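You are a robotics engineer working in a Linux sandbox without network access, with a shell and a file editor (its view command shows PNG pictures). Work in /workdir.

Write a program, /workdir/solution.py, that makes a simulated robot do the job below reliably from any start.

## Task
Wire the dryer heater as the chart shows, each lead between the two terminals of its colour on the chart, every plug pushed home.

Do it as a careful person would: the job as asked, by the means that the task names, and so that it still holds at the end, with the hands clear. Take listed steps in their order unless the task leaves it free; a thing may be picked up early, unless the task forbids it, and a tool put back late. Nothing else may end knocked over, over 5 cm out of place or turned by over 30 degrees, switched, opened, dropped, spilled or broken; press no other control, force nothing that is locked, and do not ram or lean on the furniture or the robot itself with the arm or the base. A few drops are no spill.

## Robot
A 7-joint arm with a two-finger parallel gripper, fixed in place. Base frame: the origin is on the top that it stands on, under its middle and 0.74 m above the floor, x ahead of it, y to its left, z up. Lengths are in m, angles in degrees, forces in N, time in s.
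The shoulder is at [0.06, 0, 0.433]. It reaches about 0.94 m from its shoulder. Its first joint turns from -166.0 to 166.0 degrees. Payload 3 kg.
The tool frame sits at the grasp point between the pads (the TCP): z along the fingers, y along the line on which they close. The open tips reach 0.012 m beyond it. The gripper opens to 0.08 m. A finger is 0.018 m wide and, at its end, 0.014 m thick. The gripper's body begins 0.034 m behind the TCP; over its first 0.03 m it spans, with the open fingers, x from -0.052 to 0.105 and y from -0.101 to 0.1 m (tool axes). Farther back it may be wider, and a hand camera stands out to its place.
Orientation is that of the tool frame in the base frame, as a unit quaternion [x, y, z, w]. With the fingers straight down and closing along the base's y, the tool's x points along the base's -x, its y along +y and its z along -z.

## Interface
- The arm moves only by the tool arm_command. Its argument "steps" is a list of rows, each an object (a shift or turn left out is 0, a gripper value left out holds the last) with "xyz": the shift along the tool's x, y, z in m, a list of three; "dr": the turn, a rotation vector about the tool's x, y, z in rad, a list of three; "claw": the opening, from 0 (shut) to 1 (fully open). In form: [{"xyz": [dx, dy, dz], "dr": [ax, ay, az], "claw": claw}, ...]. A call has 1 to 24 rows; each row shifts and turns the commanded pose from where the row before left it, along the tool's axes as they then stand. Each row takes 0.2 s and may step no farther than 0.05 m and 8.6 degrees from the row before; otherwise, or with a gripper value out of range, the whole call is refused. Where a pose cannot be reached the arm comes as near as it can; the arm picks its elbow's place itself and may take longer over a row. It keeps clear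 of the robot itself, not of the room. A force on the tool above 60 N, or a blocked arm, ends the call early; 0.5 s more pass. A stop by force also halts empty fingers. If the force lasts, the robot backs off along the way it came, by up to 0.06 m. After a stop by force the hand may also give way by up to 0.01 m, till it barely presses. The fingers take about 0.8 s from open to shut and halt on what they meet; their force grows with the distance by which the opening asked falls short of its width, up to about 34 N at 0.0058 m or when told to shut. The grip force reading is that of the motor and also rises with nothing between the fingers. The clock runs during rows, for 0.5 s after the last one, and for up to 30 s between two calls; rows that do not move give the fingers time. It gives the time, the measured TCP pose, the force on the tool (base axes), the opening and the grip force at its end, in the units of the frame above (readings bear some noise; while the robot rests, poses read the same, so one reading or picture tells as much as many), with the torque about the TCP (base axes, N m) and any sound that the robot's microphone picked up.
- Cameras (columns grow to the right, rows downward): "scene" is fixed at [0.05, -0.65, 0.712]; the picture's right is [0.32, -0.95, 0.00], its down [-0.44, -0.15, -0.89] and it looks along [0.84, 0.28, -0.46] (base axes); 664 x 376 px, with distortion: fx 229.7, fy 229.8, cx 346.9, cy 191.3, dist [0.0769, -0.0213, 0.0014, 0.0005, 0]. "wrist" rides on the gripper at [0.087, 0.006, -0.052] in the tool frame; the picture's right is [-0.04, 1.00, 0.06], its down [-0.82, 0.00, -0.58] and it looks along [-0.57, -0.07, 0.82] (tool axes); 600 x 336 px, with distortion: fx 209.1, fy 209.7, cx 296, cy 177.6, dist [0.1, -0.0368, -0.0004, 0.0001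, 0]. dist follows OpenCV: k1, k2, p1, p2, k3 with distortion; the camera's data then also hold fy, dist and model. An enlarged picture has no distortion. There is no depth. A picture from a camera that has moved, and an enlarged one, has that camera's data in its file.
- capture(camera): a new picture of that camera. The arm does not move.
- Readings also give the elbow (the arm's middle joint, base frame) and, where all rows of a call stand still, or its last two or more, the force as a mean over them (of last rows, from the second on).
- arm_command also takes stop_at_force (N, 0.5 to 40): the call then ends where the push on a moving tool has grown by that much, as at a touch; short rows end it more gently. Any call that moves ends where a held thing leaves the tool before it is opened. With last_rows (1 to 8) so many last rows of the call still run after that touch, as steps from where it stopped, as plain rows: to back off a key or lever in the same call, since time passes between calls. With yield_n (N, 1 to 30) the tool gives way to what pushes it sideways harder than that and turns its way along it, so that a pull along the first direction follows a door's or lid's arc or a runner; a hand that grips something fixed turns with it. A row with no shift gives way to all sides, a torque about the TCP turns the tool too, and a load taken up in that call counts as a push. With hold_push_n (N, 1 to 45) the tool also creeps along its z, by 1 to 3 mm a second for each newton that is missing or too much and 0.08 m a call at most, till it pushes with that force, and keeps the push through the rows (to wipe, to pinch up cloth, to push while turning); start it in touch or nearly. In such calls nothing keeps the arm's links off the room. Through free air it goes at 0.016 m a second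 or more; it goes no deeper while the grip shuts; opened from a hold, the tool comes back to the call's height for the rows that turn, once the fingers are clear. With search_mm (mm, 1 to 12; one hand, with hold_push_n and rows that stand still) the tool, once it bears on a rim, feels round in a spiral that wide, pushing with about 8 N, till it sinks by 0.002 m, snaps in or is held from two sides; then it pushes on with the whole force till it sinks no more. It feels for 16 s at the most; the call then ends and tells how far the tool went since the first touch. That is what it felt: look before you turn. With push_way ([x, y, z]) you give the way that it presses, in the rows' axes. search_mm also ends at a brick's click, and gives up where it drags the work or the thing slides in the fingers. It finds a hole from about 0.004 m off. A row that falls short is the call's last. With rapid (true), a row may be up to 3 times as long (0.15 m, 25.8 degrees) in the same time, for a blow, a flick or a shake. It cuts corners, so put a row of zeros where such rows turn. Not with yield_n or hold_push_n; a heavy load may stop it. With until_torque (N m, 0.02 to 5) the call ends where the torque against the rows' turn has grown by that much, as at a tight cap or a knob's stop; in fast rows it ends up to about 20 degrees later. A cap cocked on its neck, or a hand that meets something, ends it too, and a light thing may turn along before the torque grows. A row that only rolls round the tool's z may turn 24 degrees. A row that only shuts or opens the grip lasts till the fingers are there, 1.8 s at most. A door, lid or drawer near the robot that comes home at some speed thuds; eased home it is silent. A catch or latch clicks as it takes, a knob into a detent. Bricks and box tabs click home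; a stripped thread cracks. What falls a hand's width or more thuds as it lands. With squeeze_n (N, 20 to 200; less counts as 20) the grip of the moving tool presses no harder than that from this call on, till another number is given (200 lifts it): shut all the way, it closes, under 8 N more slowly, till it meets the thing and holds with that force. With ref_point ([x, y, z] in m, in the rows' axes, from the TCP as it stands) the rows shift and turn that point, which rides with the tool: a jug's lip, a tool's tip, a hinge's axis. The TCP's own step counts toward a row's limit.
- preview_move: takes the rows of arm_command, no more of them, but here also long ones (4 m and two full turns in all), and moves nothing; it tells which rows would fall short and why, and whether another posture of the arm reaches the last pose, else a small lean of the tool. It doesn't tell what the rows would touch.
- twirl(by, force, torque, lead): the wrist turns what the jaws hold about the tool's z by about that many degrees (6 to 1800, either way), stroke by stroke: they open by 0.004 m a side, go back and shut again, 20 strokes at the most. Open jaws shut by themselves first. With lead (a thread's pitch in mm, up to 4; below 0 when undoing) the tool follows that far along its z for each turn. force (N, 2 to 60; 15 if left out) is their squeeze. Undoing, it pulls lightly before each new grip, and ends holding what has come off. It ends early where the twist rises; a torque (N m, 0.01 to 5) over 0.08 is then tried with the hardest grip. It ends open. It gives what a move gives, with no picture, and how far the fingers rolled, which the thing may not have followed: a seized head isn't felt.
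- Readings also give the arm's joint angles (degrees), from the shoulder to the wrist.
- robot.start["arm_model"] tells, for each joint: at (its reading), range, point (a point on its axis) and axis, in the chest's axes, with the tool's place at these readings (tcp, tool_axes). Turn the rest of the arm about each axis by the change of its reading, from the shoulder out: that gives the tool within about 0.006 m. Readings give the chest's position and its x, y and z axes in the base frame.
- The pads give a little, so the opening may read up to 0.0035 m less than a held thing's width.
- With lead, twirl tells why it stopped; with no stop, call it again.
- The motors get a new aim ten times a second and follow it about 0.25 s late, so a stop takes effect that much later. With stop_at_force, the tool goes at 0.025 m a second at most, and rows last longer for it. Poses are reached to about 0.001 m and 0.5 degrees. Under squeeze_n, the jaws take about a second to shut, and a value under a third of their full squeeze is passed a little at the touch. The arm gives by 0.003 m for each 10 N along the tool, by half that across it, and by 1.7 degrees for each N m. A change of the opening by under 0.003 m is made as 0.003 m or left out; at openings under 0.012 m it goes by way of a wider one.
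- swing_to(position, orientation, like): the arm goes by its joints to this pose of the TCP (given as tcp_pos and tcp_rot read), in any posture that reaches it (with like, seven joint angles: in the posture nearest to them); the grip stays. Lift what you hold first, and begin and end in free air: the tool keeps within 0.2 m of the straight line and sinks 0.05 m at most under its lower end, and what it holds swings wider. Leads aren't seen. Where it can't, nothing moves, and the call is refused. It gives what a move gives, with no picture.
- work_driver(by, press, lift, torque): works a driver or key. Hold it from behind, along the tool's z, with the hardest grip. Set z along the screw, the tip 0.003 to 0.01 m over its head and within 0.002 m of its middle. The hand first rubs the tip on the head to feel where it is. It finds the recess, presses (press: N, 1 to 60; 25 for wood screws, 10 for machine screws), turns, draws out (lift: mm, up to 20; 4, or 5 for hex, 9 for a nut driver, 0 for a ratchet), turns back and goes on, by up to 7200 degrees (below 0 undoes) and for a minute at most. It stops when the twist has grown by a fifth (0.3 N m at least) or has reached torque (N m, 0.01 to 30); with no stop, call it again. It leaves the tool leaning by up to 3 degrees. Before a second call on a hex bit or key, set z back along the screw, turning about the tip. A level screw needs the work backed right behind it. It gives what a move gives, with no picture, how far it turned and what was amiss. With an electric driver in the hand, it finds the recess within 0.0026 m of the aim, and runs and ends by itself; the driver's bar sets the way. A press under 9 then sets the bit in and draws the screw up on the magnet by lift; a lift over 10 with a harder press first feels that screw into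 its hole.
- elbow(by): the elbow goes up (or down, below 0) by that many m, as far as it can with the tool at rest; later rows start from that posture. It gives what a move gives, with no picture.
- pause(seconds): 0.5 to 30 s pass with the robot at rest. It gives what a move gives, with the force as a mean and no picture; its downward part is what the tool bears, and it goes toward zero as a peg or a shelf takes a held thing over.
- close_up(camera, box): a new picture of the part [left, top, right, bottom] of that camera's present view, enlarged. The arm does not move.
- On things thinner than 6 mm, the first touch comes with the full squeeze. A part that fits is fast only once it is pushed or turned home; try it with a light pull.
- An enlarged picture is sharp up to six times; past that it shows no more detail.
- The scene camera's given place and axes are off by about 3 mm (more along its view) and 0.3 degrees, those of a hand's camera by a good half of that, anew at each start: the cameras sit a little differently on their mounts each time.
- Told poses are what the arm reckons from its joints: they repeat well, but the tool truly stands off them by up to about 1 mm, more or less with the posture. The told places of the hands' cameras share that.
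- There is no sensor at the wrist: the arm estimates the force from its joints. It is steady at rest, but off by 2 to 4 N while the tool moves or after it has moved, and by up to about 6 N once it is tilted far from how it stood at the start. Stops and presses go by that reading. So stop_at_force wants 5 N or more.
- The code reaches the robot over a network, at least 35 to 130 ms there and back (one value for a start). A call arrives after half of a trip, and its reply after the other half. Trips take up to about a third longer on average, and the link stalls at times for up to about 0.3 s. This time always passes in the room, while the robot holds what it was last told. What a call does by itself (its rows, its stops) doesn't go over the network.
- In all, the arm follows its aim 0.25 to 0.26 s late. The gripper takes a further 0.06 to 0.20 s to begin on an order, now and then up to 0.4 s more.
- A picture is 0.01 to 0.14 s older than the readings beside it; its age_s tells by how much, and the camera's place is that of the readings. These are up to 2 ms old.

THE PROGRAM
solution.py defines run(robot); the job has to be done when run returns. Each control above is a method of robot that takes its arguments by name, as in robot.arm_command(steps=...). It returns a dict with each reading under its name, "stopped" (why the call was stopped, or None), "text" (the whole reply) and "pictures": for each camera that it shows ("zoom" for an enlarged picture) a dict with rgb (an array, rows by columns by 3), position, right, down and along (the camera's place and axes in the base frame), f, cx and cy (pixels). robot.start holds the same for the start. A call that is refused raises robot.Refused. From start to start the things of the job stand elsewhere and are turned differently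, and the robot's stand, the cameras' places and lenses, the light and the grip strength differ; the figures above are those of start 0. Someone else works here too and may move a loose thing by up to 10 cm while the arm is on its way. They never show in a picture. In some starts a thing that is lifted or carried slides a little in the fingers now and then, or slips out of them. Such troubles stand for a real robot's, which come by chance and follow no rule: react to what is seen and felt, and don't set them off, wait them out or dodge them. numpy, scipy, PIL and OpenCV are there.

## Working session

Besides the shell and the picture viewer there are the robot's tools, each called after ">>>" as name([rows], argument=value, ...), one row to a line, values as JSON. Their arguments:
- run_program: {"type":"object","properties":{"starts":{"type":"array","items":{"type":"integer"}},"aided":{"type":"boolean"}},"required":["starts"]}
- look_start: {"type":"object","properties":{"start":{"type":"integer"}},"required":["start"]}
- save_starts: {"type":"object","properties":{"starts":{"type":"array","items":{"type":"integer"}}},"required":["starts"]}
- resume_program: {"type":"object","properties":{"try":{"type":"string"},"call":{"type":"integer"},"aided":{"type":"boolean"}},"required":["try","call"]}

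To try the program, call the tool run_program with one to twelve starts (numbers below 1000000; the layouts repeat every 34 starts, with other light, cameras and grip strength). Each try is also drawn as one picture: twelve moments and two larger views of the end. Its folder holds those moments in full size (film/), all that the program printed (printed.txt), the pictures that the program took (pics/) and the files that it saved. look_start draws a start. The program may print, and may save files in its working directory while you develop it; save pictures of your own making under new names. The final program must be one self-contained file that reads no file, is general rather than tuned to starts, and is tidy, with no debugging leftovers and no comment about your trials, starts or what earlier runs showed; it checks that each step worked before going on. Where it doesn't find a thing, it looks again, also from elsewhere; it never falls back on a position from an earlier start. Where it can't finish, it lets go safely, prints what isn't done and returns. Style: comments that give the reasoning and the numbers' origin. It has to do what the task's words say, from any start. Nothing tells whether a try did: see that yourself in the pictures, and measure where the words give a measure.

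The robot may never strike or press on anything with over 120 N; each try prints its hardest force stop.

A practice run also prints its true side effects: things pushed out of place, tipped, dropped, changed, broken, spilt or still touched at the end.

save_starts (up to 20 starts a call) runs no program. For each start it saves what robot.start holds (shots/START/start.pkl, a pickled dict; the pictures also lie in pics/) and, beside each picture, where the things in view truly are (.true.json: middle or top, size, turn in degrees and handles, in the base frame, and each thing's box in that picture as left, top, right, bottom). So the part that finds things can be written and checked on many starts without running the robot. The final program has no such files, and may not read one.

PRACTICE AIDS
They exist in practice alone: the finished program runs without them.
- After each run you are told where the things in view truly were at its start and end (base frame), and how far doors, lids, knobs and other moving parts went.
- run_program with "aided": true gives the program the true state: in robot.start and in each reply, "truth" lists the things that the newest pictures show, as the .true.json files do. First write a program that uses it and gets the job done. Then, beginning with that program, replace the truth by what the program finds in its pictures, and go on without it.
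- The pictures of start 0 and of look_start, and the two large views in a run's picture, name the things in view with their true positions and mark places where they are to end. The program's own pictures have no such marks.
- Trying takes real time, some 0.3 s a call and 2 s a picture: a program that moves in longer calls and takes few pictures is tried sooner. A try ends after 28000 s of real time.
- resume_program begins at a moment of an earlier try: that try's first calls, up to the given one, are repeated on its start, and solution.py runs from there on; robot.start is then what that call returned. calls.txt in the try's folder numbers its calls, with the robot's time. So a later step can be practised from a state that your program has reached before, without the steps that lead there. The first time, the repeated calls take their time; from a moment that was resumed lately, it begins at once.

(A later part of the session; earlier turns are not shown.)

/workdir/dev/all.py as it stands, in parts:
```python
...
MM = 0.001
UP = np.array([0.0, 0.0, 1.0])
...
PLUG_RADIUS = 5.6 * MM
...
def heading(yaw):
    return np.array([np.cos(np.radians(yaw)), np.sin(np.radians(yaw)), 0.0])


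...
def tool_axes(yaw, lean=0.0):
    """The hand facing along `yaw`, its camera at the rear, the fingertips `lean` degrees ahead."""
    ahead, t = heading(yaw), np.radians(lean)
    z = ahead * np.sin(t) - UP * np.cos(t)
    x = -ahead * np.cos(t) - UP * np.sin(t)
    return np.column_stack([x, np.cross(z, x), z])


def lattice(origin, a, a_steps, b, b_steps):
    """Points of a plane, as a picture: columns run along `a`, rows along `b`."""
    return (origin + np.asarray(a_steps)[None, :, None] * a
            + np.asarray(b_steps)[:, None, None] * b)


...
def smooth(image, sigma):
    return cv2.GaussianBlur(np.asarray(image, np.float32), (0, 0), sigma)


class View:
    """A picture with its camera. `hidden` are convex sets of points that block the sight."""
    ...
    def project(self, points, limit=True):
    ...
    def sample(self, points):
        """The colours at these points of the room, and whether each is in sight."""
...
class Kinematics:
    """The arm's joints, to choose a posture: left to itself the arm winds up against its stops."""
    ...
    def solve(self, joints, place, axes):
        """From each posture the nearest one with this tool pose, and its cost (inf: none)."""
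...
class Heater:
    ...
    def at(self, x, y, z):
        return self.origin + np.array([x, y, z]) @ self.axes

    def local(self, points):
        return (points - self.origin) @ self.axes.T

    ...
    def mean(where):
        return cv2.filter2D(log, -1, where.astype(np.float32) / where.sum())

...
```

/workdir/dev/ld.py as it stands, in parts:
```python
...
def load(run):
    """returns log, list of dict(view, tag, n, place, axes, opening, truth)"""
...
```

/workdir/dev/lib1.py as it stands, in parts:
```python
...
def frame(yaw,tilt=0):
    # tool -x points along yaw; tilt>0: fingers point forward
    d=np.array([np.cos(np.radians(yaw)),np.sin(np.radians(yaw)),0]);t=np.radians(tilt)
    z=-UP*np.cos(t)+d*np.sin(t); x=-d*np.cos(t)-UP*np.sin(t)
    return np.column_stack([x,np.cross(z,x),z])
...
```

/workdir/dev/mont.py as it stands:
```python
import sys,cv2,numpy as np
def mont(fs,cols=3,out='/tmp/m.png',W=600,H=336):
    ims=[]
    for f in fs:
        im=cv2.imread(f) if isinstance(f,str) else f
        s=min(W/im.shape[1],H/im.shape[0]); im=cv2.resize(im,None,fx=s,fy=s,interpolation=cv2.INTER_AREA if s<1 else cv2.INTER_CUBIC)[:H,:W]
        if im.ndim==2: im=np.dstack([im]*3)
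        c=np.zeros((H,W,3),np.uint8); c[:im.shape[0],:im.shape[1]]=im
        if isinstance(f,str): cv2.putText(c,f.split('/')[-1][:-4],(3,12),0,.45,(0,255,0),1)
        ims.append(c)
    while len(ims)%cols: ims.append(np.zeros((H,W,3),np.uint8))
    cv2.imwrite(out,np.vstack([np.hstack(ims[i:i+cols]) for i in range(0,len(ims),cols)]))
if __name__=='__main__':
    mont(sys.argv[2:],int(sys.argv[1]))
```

View /tmp/m.png

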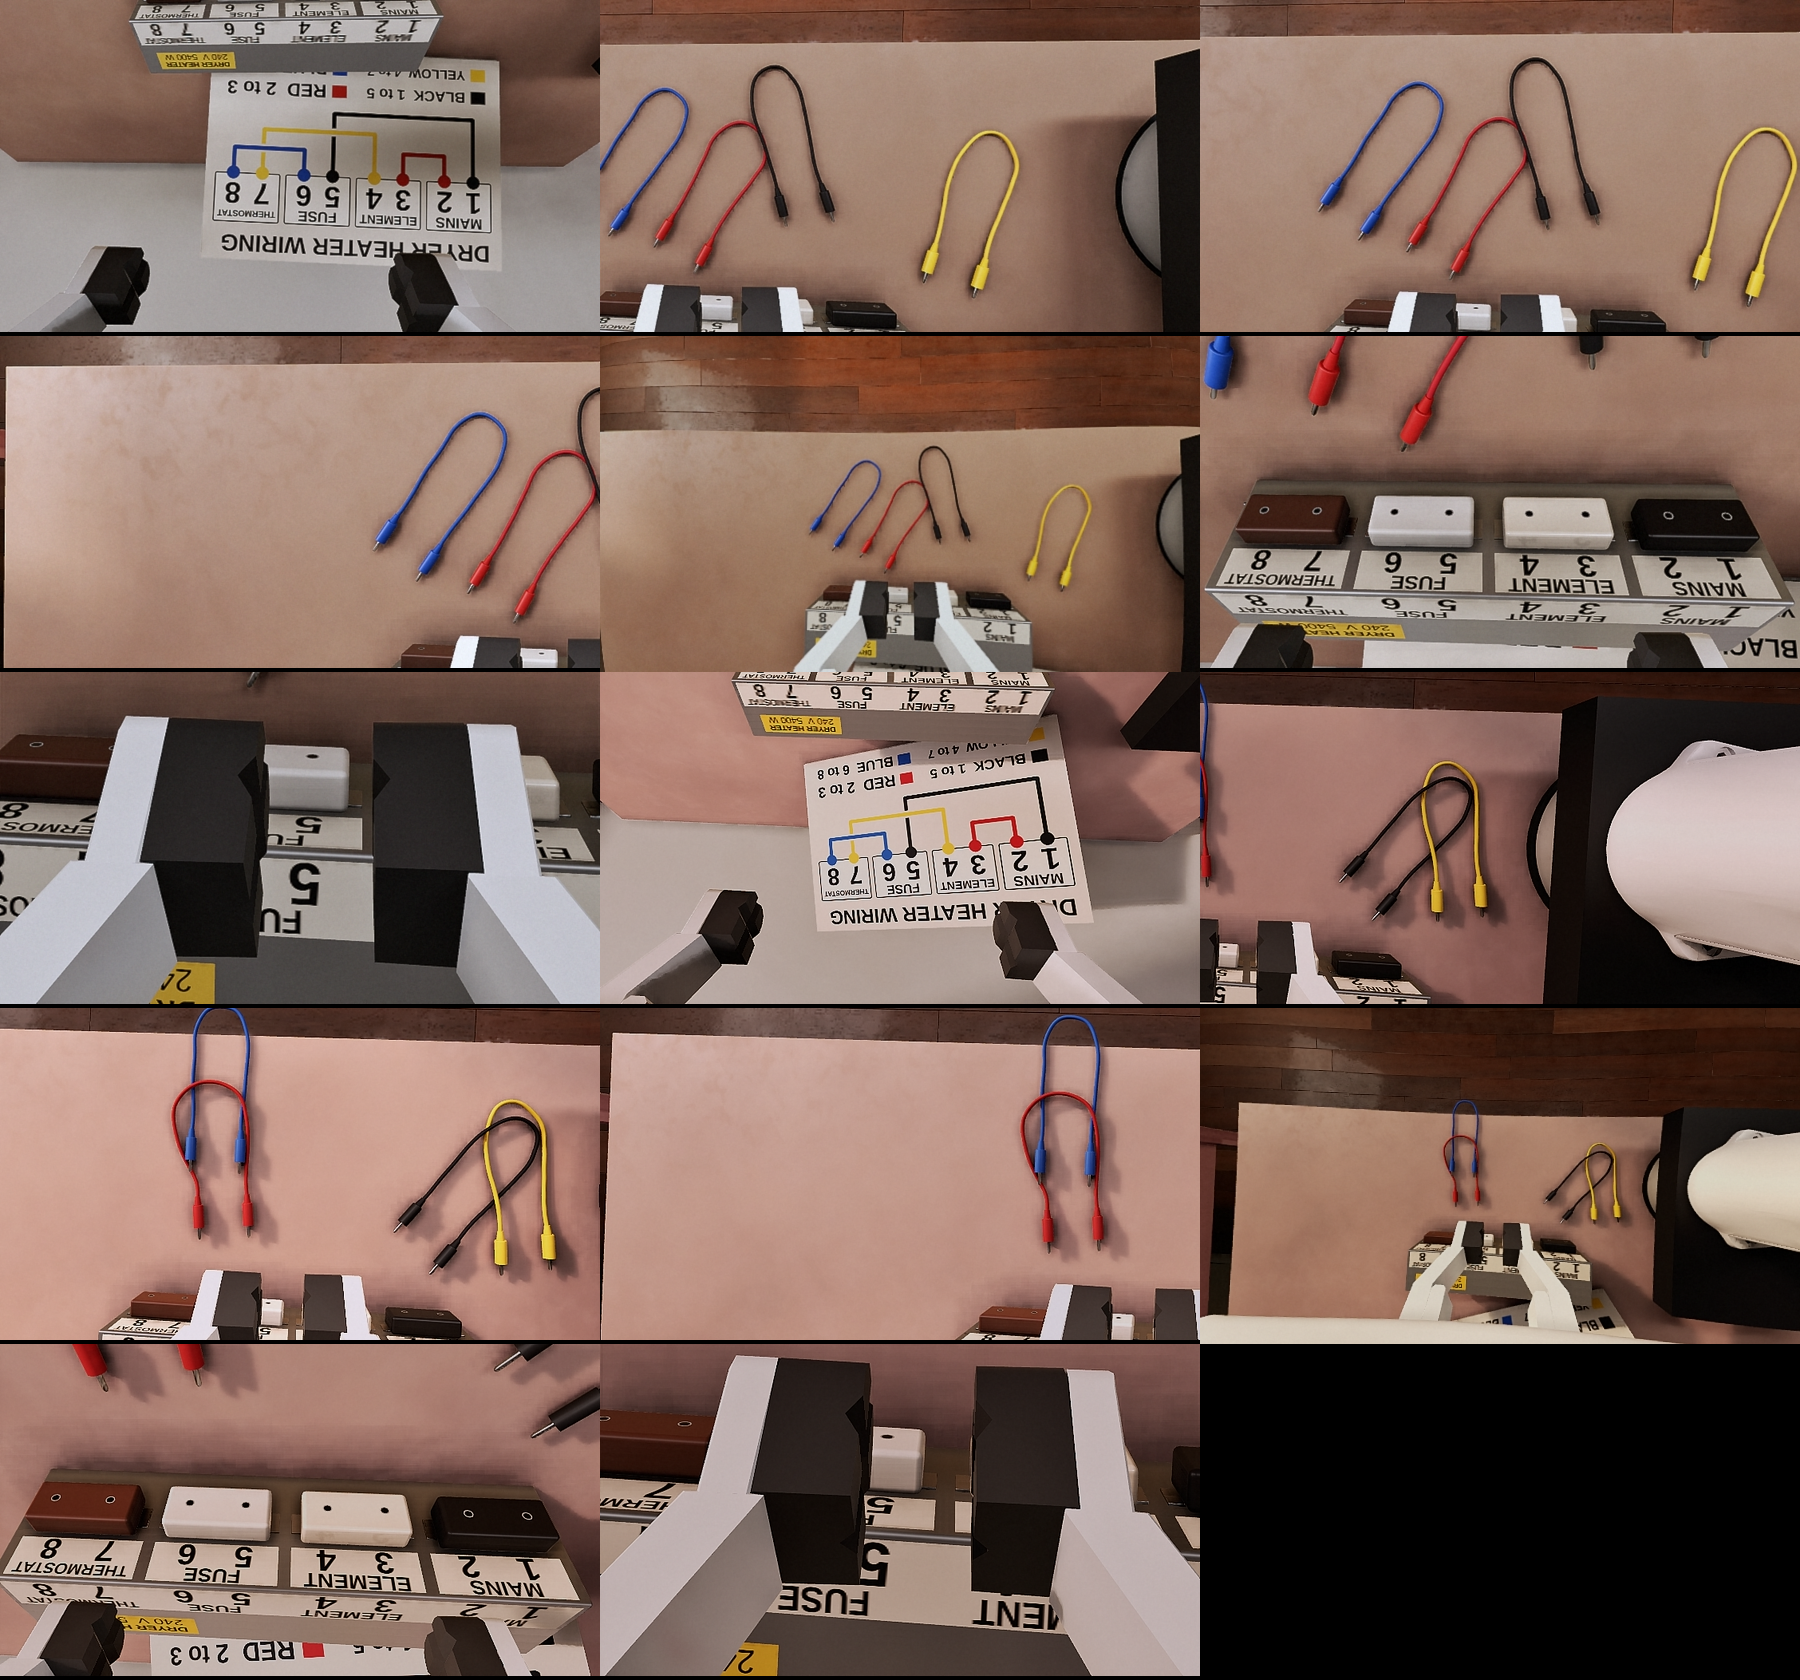

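```bash
cd /workdir && cat > /tmp/a.py <<'E'
exec(open('/workdir/dev/ld.py').read())
import json
D={}
for s in range(48):
    st=pickle.load(open(f'shots/{s}/start.pkl','rb'));v=View(st['pictures']['wrist'])
    f=glob.glob(f'shots/{s}/pics/*wrist*.true.json')
    T=json.load(open(f[0]))
    T=T if isinstance(T,list) else T.get('things',T)
    for t in T:
        if 'plug' in t['name']:
            P=np.array(t['centre']);g=np.arange(-30,31)*MM
            rgb,seen=v.sample(lattice(P,np.array([1,0,0]),g,np.array([0,1,0]),g))
            if not seen.all(): continue
            bg=np.median(rgb.reshape(-1,3),0)
            d=np.log((smooth(rgb,1.5)+10)/(bg+10))[26:35,26:35].reshape(-1,3)
            k=np.linalg.norm(d,axis=1).argmax() if 'yellow' not in t['name'] else (d[:,1]-d[:,2]).argmax()
            D.setdefault(t['name'],[]).append(np.r_[d[k],bg])
for k,a in D.items():
    a=np.array(a);r,g,b=a[:,:3].T
    print(k,len(a),'bg',np.percentile(a[:,3:],[5,50,95],axis=0).round().tolist())
    for n,c in dict(red=r-np.maximum(g,b),yel=np.minimum(r,g)-b,yel2=g-b,blue=b-np.maximum(r,g),blue2=b-r,black=-a[:,:3].max(1)).items(): print('   ',n,np.percentile(c,[0,5,50,95,100]))
E
python3 /tmp/a.py
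```

```text
black plug 74 bg [[120.0, 92.0, 72.0], [173.0, 152.0, 108.0], [226.0, 198.0, 145.0]]
    red [-0.4  -0.21 -0.03  0.12  0.16]
    yel [-0.4  -0.23 -0.05  0.16  0.28]
    yel2 [-0.33 -0.23 -0.05  0.16  0.28]
    blue [-0.42 -0.25  0.02  0.19  0.33]
    blue2 [-0.42 -0.25  0.03  0.21  0.4 ]
    black [0.77 0.88 1.37 1.83 2.01]
red plug 85 bg [[132.0, 100.0, 70.0], [181.0, 153.0, 110.0], [227.0, 200.0, 144.0]]
    red [-0.16  0.53  1.01  1.38  1.48]
    yel [-0.38 -0.24  0.05  0.33  0.59]
    yel2 [-0.38 -0.24  0.05  0.33  0.59]
    blue [-1.92 -1.69 -1.1  -0.53  0.11]
    blue2 [-1.92 -1.69 -1.1  -0.53  0.16]
    black [-0.33 -0.09  0.18  0.49  0.57]
blue plug 89 bg [[110.0, 86.0, 73.0], [176.0, 154.0, 119.0], [228.0, 209.0, 171.0]]
    red [-1.8  -1.57 -1.12 -0.02  0.02]
    yel [-1.8  -1.57 -1.12 -0.03  0.28]
    yel2 [-1.07 -1.01 -0.79 -0.02  0.28]
    blue [-0.29  0.01  0.79  1.01  1.07]
    blue2 [-0.29  0.02  1.12  1.57  1.8 ]
    black [-0.5  -0.18  0.18  0.56  1.08]
yellow plug 56 bg [[141.0, 124.0, 75.0], [186.0, 163.0, 108.0], [222.0, 199.0, 143.0]]
    red [-0.11 -0.09  0.02  0.08  0.14]
    yel [0.28 0.33 0.56 1.   1.07]
    yel2 [0.28 0.34 0.57 1.03 1.11]
    blue [-1.11 -1.05 -0.62 -0.4  -0.31]
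    blue2 [-1.07 -1.03 -0.62 -0.36 -0.31]
    black [-0.4  -0.36 -0.2   0.23  0.35]
```

```bash
cd /workdir && cat > /tmp/a.py <<'E'
exec(open('/workdir/dev/ld.py').read())
import json
for s in range(34):
    P={}
    for f in glob.glob(f'shots/{s}/pics/*.true.json'):
        T=json.load(open(f));T=T if isinstance(T,list) else T.get('things',T)
        for t in T:
            if 'plug' in t['name'] or 'lead' in t['name']: P[tuple(t['centre'])]=t
    o=[f"{t['name'][:3]}{t['name'][-4]}({p[0]:.2f},{p[1]:.2f}) r{np.hypot(p[0]-.06,p[1]):.2f}" for p,t in P.items() if np.hypot(p[0]-.06,p[1])<.30]
    if o: print(s,' '.join(o))
st=pickle.load(open(f'shots/0/start.pkl','rb'));K=Kinematics(st);print(K.range,K.points)
for z in (.012,.06,.12,.18):
  for r in (.2,.23,.26,.29,.32):
    q=np.array([[0,20,0,150,0,10,90]],float)
    q,c=K.solve(q,np.array([.06+r,0,z]),tool_axes(90));print(z,r,q[0].round(),c.round(1),end=' |')
  print()
E
python3 /tmp/a.py
```

```text
0 yell(0.26,-0.01) r0.20 yelp(0.26,0.09) r0.22 yelp(0.32,0.07) r0.27
3 yelp(0.34,0.04) r0.28
4 yelp(0.34,0.07) r0.28
6 yell(0.22,-0.10) r0.19 yelp(0.22,0.00) r0.16 yelp(0.27,-0.01) r0.21 blap(0.34,0.05) r0.28
7 yelp(0.24,0.18) r0.25
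8 yell(0.30,0.00) r0.24 yelp(0.31,0.10) r0.27
9 yell(0.21,-0.03) r0.15 yelp(0.17,0.07) r0.13 yelp(0.22,0.08) r0.17 blal(0.24,-0.01) r0.18 blap(0.28,0.09) r0.23 blap(0.32,0.04) r0.26
10 yelp(0.24,-0.18) r0.26
12 yell(0.29,0.19) r0.30
13 yell(0.34,-0.00) r0.28 yelp(0.28,0.08) r0.23 yelp(0.33,0.10) r0.29 blal(0.33,0.11) r0.29
14 blup(0.31,-0.03) r0.25
15 yelp(0.26,0.14) r0.24 yelp(0.28,0.19) r0.29
16 yell(0.24,0.23) r0.29
17 yell(0.20,0.18) r0.23 yelp(0.12,0.24) r0.24 yelp(0.16,0.27) r0.29
18 yelp(0.22,0.25) r0.30
19 yell(0.11,-0.25) r0.25 yelp(0.17,-0.16) r0.19 yelp(0.20,-0.20) r0.25
20 yell(0.35,0.07) r0.30
21 yell(0.19,0.13) r0.18
23 yelp(0.28,-0.17) r0.28
24 blul(0.13,0.27) r0.28 blup(0.22,0.22) r0.27 blup(0.18,0.18) r0.22
25 yell(0.28,0.20) r0.30 yelp(0.19,0.24) r0.27
26 yelp(0.07,-0.29) r0.29
27 yell(0.26,-0.11) r0.23 yelp(0.31,-0.03) r0.26 yelp(0.35,-0.07) r0.30
28 blul(0.14,0.27) r0.28 blup(0.24,0.24) r0.30 blup(0.21,0.19) r0.24
30 yelp(0.21,-0.23) r0.28
31 yell(0.07,0.25) r0.25
32 blul(0.17,0.24) r0.27 blup(0.26,0.20) r0.29
33 yell(0.17,-0.25) r0.28 yelp(0.18,-0.15) r0.20 yelp(0.24,-0.17) r0.25 blap(0.30,-0.14) r0.28
[[-164.  -99. -164.    6. -164.  -33. -209.]
 [ 164.   99.  164.  174.  164.  179.  119.]] [[ 0.06  0.    0.43]
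 [ 0.06  0.    0.43]
 [-0.03 -0.07  0.73]
 [ 0.04 -0.11  0.74]
 [ 0.35 -0.2   0.52]
 [ 0.35 -0.2   0.52]
 [ 0.44 -0.21  0.41]
 [ 0.44 -0.21  0.31]]
0.012 0.2 [ 19.  53. -18. 169. -21. -43. -66.] [inf] |0.012 0.23 [ 22.  52. -22. 165. -29. -38. -59.] [inf] |0.012 0.26 [ 25.  51. -27. 160. -39. -34. -49.] [inf] |0.012 0.29 [ 27.  52. -32. 154. -52. -32. -36.] [inf] |0.012 0.32 [ 29.  54. -36. 146. -65. -31. -22.] [5.9] |
0.06 0.2 [ 26.  43. -28. 174. -31. -38. -60.] [inf] |0.06 0.23 [ 29.  42. -33. 169. -41. -34. -50.] [inf] |0.06 0.26 [ 33.  43. -39. 163. -55. -31. -37.] [inf] |0.06 0.29 [ 26.  40. -35. 158. -61. -25. -33.] [5.3] |0.06 0.32 [  -7.   34.   -7.  145. -106.   -4.    3.] [0.8] |
0.12 0.2 [ -25.   17.    5.  165. -130.    2.   19.] [5.8] |0.12 0.23 [ -15.   17.   -4.  162. -120.   -1.   11.] [3.2] |0.12 0.26 [-11.  17.  -8. 162. -97.  -2. -11.] [3.3] |0.12 0.29 [-22.  17.   4. 162. -78.   1. -30.] [3.1] |0.12 0.32 [-30.  19.  15. 160. -67.   5. -39.] [1.6] |
0.18 0.2 [ -25. -110.  -12.  197.  -13.   86. -101.] [inf] |0.18 0.23 [  2. -26.  -6. 189. -10.  17. -85.] [inf] |0.18 0.26 [ -14.  -10.   23.  180.   23.   10. -104.] [inf] |0.18 0.29 [ -37.   -5.   44.  174.   20.   10. -104.] [inf] |0.18 0.32 [-52.  -1.  53. 170.   2.  10. -91.] [8.6] |
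```

```bash
cd /workdir && head -14 runs/014_start0/dbg.txt | cut -c1-170; cat > /tmp/a.py <<'E'
exec(open('/workdir/dev/ld.py').read())
L,V=load('014_start0')
for e in L:
    if e['call']=='swing_to': print(e['args'],e['reply']['text'])
E
python3 /tmp/a.py
```

```text
   #1 arm_c 9 2.3 [0.4493, -0.0201, 0.2501] [0.9, 0.2, 1.7] 0.0799 [65, -18, -74, 156, -34, 33, -49]  
   #2 swing 0 6.2 [0.2628, 0.0828, 0.1557] [0.2, -1.1, 0.9] 0.0799 [47, 13, -38, 160, -136, -11, 75]  
   #3 preview_move every row is in reach
   #4 arm_c 2 7.7 [0.2627, 0.0831, 0.1556] [0.1, -0.1, 1.0] 0.0221 [45, 12, -37, 161, -136, -11, 74]  
   #5 arm_c 1 8.6 [0.263, 0.0831, 0.1252] [0.6, -0.6, 1.3] 0.0221 [19, 17, -12, 160, -131, -4, 67]  
   #6 arm_c 3 9.7 [0.2634, 0.0839, 0.0256] [0.5, -0.7, 2.8] 0.0221 [-4, 40, 10, 150, -146, 11, 79]  
   #7 arm_c 7 11.6 [0.2633, 0.0833, 0.0117] [1.3, -0.8, 2.8] 0.0221 [-5, 43, 10, 148, -147, 13, 79]  stopped in row 7: the force on the tool changed by as much as was ask
   #8 arm_c 1 12.4 [0.2633, 0.0833, 0.0117] [1.5, -0.7, 2.3] 0.0221 [-5, 43, 10, 148, -147, 13, 79]  
   #9 arm_c 2 13.7 [0.2632, 0.0834, 0.0118] [1.6, -0.7, 1.6] 0.0099 [-4, 43, 10, 148, -146, 13, 79]  
   #10 arm_c 3 14.9 [0.263, 0.0837, 0.0931] [0.0, -0.7, 0.7] 0.0099 [3, 24, 3, 157, -138, 2, 74]  
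   #11 close_up 
   #12 arm_c 8 17.0 [0.3305, -0.0011, 0.1988] [0.7, -0.8, 0.4] 0.0099 [38, 13, -45, 148, -155, -24, 80]  
   #13 close_up 
   #14 arm_c 9 18.4 [0.3534, -0.0005, 0.2521] [0.0, -2.1, 1.1] 0.0099 [58, 9, -64, 144, -163, -33, 89]  
{'position': [0.26302329553662857, 0.08316344427320205, 0.1555], 'like': [43.269417726941285, 13.086797551426352, -33.171942167581, 159.61062136253466, -142.68775646193106, -11.707380886394782, 83.09072098384789], 'orientation': [-0.5807029557109397, 0.8141155183563192, 0.0, 0.0]} time: 6.2
tcp_pos: [0.2628, 0.0828, 0.1557]
tcp_rot: [-0.581, 0.814, -0.003, 0.001]
force: [0.2, -1.1, 0.9]
moment: [0.27, 0.02, -0.02]
grip_width: 0.0799
finger_force: 0.0
joint angles: [47.4, 13.1, -38.8, 160.9, -136.9, -11.6, 75.9]
elbow: [0.1889, 0.0641, 0.7262]
chest position: [-0.0, 0.0, 0.433]
chest axes: [[1.0, 0.0, 0.0], [0.0, 1.0, 0.0], [0.0, 0.0, 1.0]]
```

```bash
cd /workdir && cat > dev/p4_see.py <<'E'

# ---------------------------------------------------------------- the chart and the leads

COLOURS = ("black", "red", "yellow", "blue")


def ramp(value, low, high):
    return np.clip((value - low) / (high - low), 0, 1)


def colour_shares(rgb, ground):
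    """How far (0 to 1) each pixel has each of the COLOURS.

    Ratios to the ground around it cancel light and colour cast. Each ramp ends at about the
    weakest contrast that its colour has to the bench; shadows stay under the ramp for black.
    """
    r, g, b = np.moveaxis(np.log((rgb + 10) / (ground + 10)), -1, 0)
    red = ramp(r - np.maximum(g, b), 0.25, 0.65)
    yellow = ramp(np.minimum(r, g) - b, 0.12, 0.32) * ramp(g, -0.6, -0.3)
    blue = ramp(b - r, 0.4, 0.9)
    black = ramp(-np.maximum.reduce([r, g, b]), 0.6, 1.0) * (1 - np.maximum(red, blue))
    return np.stack([black, red, yellow, blue], -1).astype(np.float32)


def ground_colour(rgb, seen):
    """The median over 52 pixels, which is several times as wide as a plug or a dot."""
    filled = np.where(seen[..., None], rgb, np.median(rgb[seen][::7], axis=0))
    small = cv2.resize(filled.astype(np.uint8), None, fx=0.25, fy=0.25, interpolation=cv2.INTER_AREA)
    return cv2.resize(cv2.medianBlur(small, 13), rgb.shape[1::-1]).astype(np.float32)


def read_chart(view, heater):
    """The colour (an index into COLOURS) of each of the eight terminals, or None.

    The chart draws the terminals as dots in a line, in pairs like the sockets and in their order.
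    """
    shares = colour_shares(smooth(view.rgb, 0.7), ground_colour(view.rgb, view.clear > 0))
    dots = []
    for colour in range(len(COLOURS)):
        depth = ndimage.distance_transform_edt((shares[..., colour] > 0.5) & (view.clear > 0))
        depth = smooth(depth, 1)
        for row, column in np.argwhere((depth > 2.2) & (depth == ndimage.maximum_filter(depth, 13))):
            dots.append((depth[row, column], column, row, colour))
    rightward = np.diff(view.project([heater.at(-0.1, 0.2, 0.15), heater.at(0.1, 0.2, 0.15)]), axis=0)[0]
    dots = np.array(sorted(dots, reverse=True)[:80]).reshape(-1, 4)
    size, places, colours = dots[:, 0], dots[:, 1:3], dots[:, 3].astype(int)
    for first, last in itertools.permutations(range(len(dots)), 2):
        line = places[last] - places[first]
        if line @ rightward <= 0:
            continue
        along = (places - places[first]) @ line / (line @ line)
        off = np.linalg.norm(places - places[first] - along[:, None] * line, axis=1)
        # Letters and the drawn wires are less than half as thick as the dots.
        usual = size[first] + along * (size[last] - size[first])
        row = np.flatnonzero((abs(along - 0.5) < 0.51) & (off < 0.6 * usual)
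                             & (abs(size - usual) < 0.3 * usual))
        row = row[np.argsort(along[row])]
        if sorted(colours[row]) == [0, 0, 1, 1, 2, 2, 3, 3]:
            gaps = np.diff(along[row])
            if (gaps[1::2] > np.maximum(gaps[:-1:2], gaps[2::2])).all() and gaps.max() < 0.25:
                return colours[row].tolist()
    return None


class Plug:
    """`middle` is the middle of the barrel; `axis` points along the pin."""

    def __init__(self, colour, middle, axis):
        self.colour, self.middle, self.axis = colour, middle, axis


class Bench:
    """The bench as seen from above, in millimetre cells of the heater's frame."""

    XS, YS = np.arange(-640, 640) * MM, np.arange(-400, 120) * MM

    def __init__(self, heater):
        self.heater = heater
        self.points = lattice(heater.at(0, 0, PLUG_RADIUS), heater.right, self.XS,
                              heater.inward, self.YS)
        self.shares = np.zeros(self.points.shape[:2] + (len(COLOURS),), np.float32)
        self.seen = np.zeros(self.points.shape[:2], bool)
        self.top = self.seen.copy()

    def add(self, view):
        rgb, seen = view.sample(self.points)
        # The strip just before the heater is bench for sure; the floor is darker or redder.
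        strip = seen & (abs(self.YS + 0.09) < 0.06)[:, None]
        if strip.sum() < 100:
            return
        ground = ground_colour(rgb, seen)
        change = np.log((ground + 10) / (np.median(ground[strip], axis=0) + 10))
        fresh = seen & ~self.seen
        self.top[fresh] = ((np.ptp(change, axis=-1) < 0.25) & (change.min(-1) > -0.6))[fresh]
        self.shares[fresh] = colour_shares(rgb[fresh], ground[fresh])
        self.seen |= seen

    def cells(self, points):
        x, y, _ = np.moveaxis(self.heater.local(points), -1, 0)
        return (np.clip(np.rint((y - self.YS[0]) / MM).astype(int), 0, len(self.YS) - 1),
                np.clip(np.rint((x - self.XS[0]) / MM).astype(int), 0, len(self.XS) - 1))

    def plugs(self, colour):
        """The loose plugs of a colour, the clearest first."""
        own = self.shares[..., colour]
        # Blurred by 3 mm a cord keeps half of its colour, a barrel nine tenths.
        middles = self.points[::2, ::2][smooth(own, 3)[::2, ::2] > 0.62]
        # Another lead that lies across a plug speaks neither for it nor against it.
        maybe = np.maximum(own, 0.7 * self.shares.max(-1))
        scores = []
        axes = [heading(yaw) for yaw in range(0, 360, 6)]
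        for axis in axes:
            def shade(layer, along, across):
                offsets = lattice(0, axis, along, np.cross(UP, axis), across) * MM * self.heater.scale
                return layer[self.cells(middles[:, None, None] + offsets)]

            barrel = shade(maybe, range(-10, 11, 4), (-4, 4)).min(1).mean(1)
            flanks = shade(own, range(-10, 11, 4), (-9, -7, 7, 9)).mean((1, 2))
            front = shade(own, (17, 20), (-5, -3.5, 3.5, 5)).mean((1, 2))
            beyond_pin = shade(own, (29, 33, 37), (-3, 0, 3)).max(1).mean(1)
            boot = shade(maybe, (-15, -18, -21, -24), (-1, 1)).mean((1, 2))
            cord = shade(maybe, (-29, -33, -37), (-4, -2, 0, 2, 4)).max(1).mean(1)
            scores.append(barrel * (2 + boot + cord) / 4 - 0.3 * flanks - 0.5 * front - 0.15 * beyond_pin)
        scores, found = np.array(scores), []
        while scores.size and scores.max() > 0.6:
            turn, best = np.unravel_index(scores.argmax(), scores.shape)
            found.append(Plug(colour, middles[best], axes[turn]))
            found[-1].score = scores.max()
            along = (middles - middles[best]) @ axes[turn]
            across = (middles - middles[best]) @ np.cross(UP, axes[turn])
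            scores[:, (abs(along) < 24 * MM) & (abs(across) < 9 * MM)] = 0
        return found
E
cat >> dev/ld.py <<'E'
PAL=np.array([[0,0,0],[0,0,255],[0,200,230],[255,80,0]],float)
def showb(b,plugs=(),crop=True):
    im=np.full(b.seen.shape+(3,),120.);im[b.seen]=190;im[b.top]=255
    for c in range(4): im+=b.shares[...,c:c+1]*(PAL[c]-im)
    im=im.astype(np.uint8)
    pt=lambda p:tuple(int(v) for v in b.cells(p))[::-1]
    for p in plugs:
        cv2.arrowedLine(im,pt(p.middle),pt(p.middle+p.axis*.03),(0,200,0),1,tipLength=.3)
    im=im[::-1].copy()
    for p in plugs:
        x,y=pt(p.middle+p.axis*.04);cv2.putText(im,'%d'%(getattr(p,'score',0)*100),(x-8,im.shape[0]-y),0,.4,(0,120,0),1)
    return im
E
cat > /tmp/a.py <<'E'
exec(open('/workdir/dev/ld.py').read())
ims=[]
for s in (0,5,9):
    L,V=load(f'011_start{s}');h=Heater(*V[-1]['K']['h'])
    t=time.time();print(read_chart([v for v in V if v['tag']=='chart'][0]['view'],h),time.time()-t)
    S=[v for v in V if v['tag']=='survey'];b=Bench(h)
    for k in (1,0,2): b.add(S[k]['view'])
    print(time.time()-t);P=sum((b.plugs(c) for c in range(4)),[]);print(time.time()-t)
    ims.append(showb(b,P))
mont(ims,1,W=1280,H=520)
E
python3 /tmp/a.py
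```

```text
[0, 1, 1, 2, 0, 3, 2, 3] 0.057393789291381836
0.5022623538970947
0.9690508842468262
[0, 1, 1, 2, 0, 3, 2, 3] 0.04506826400756836
0.45401763916015625
0.9229283332824707
[0, 1, 1, 2, 0, 3, 2, 3] 0.04150795936584473
0.46178269386291504
1.0297138690948486
```

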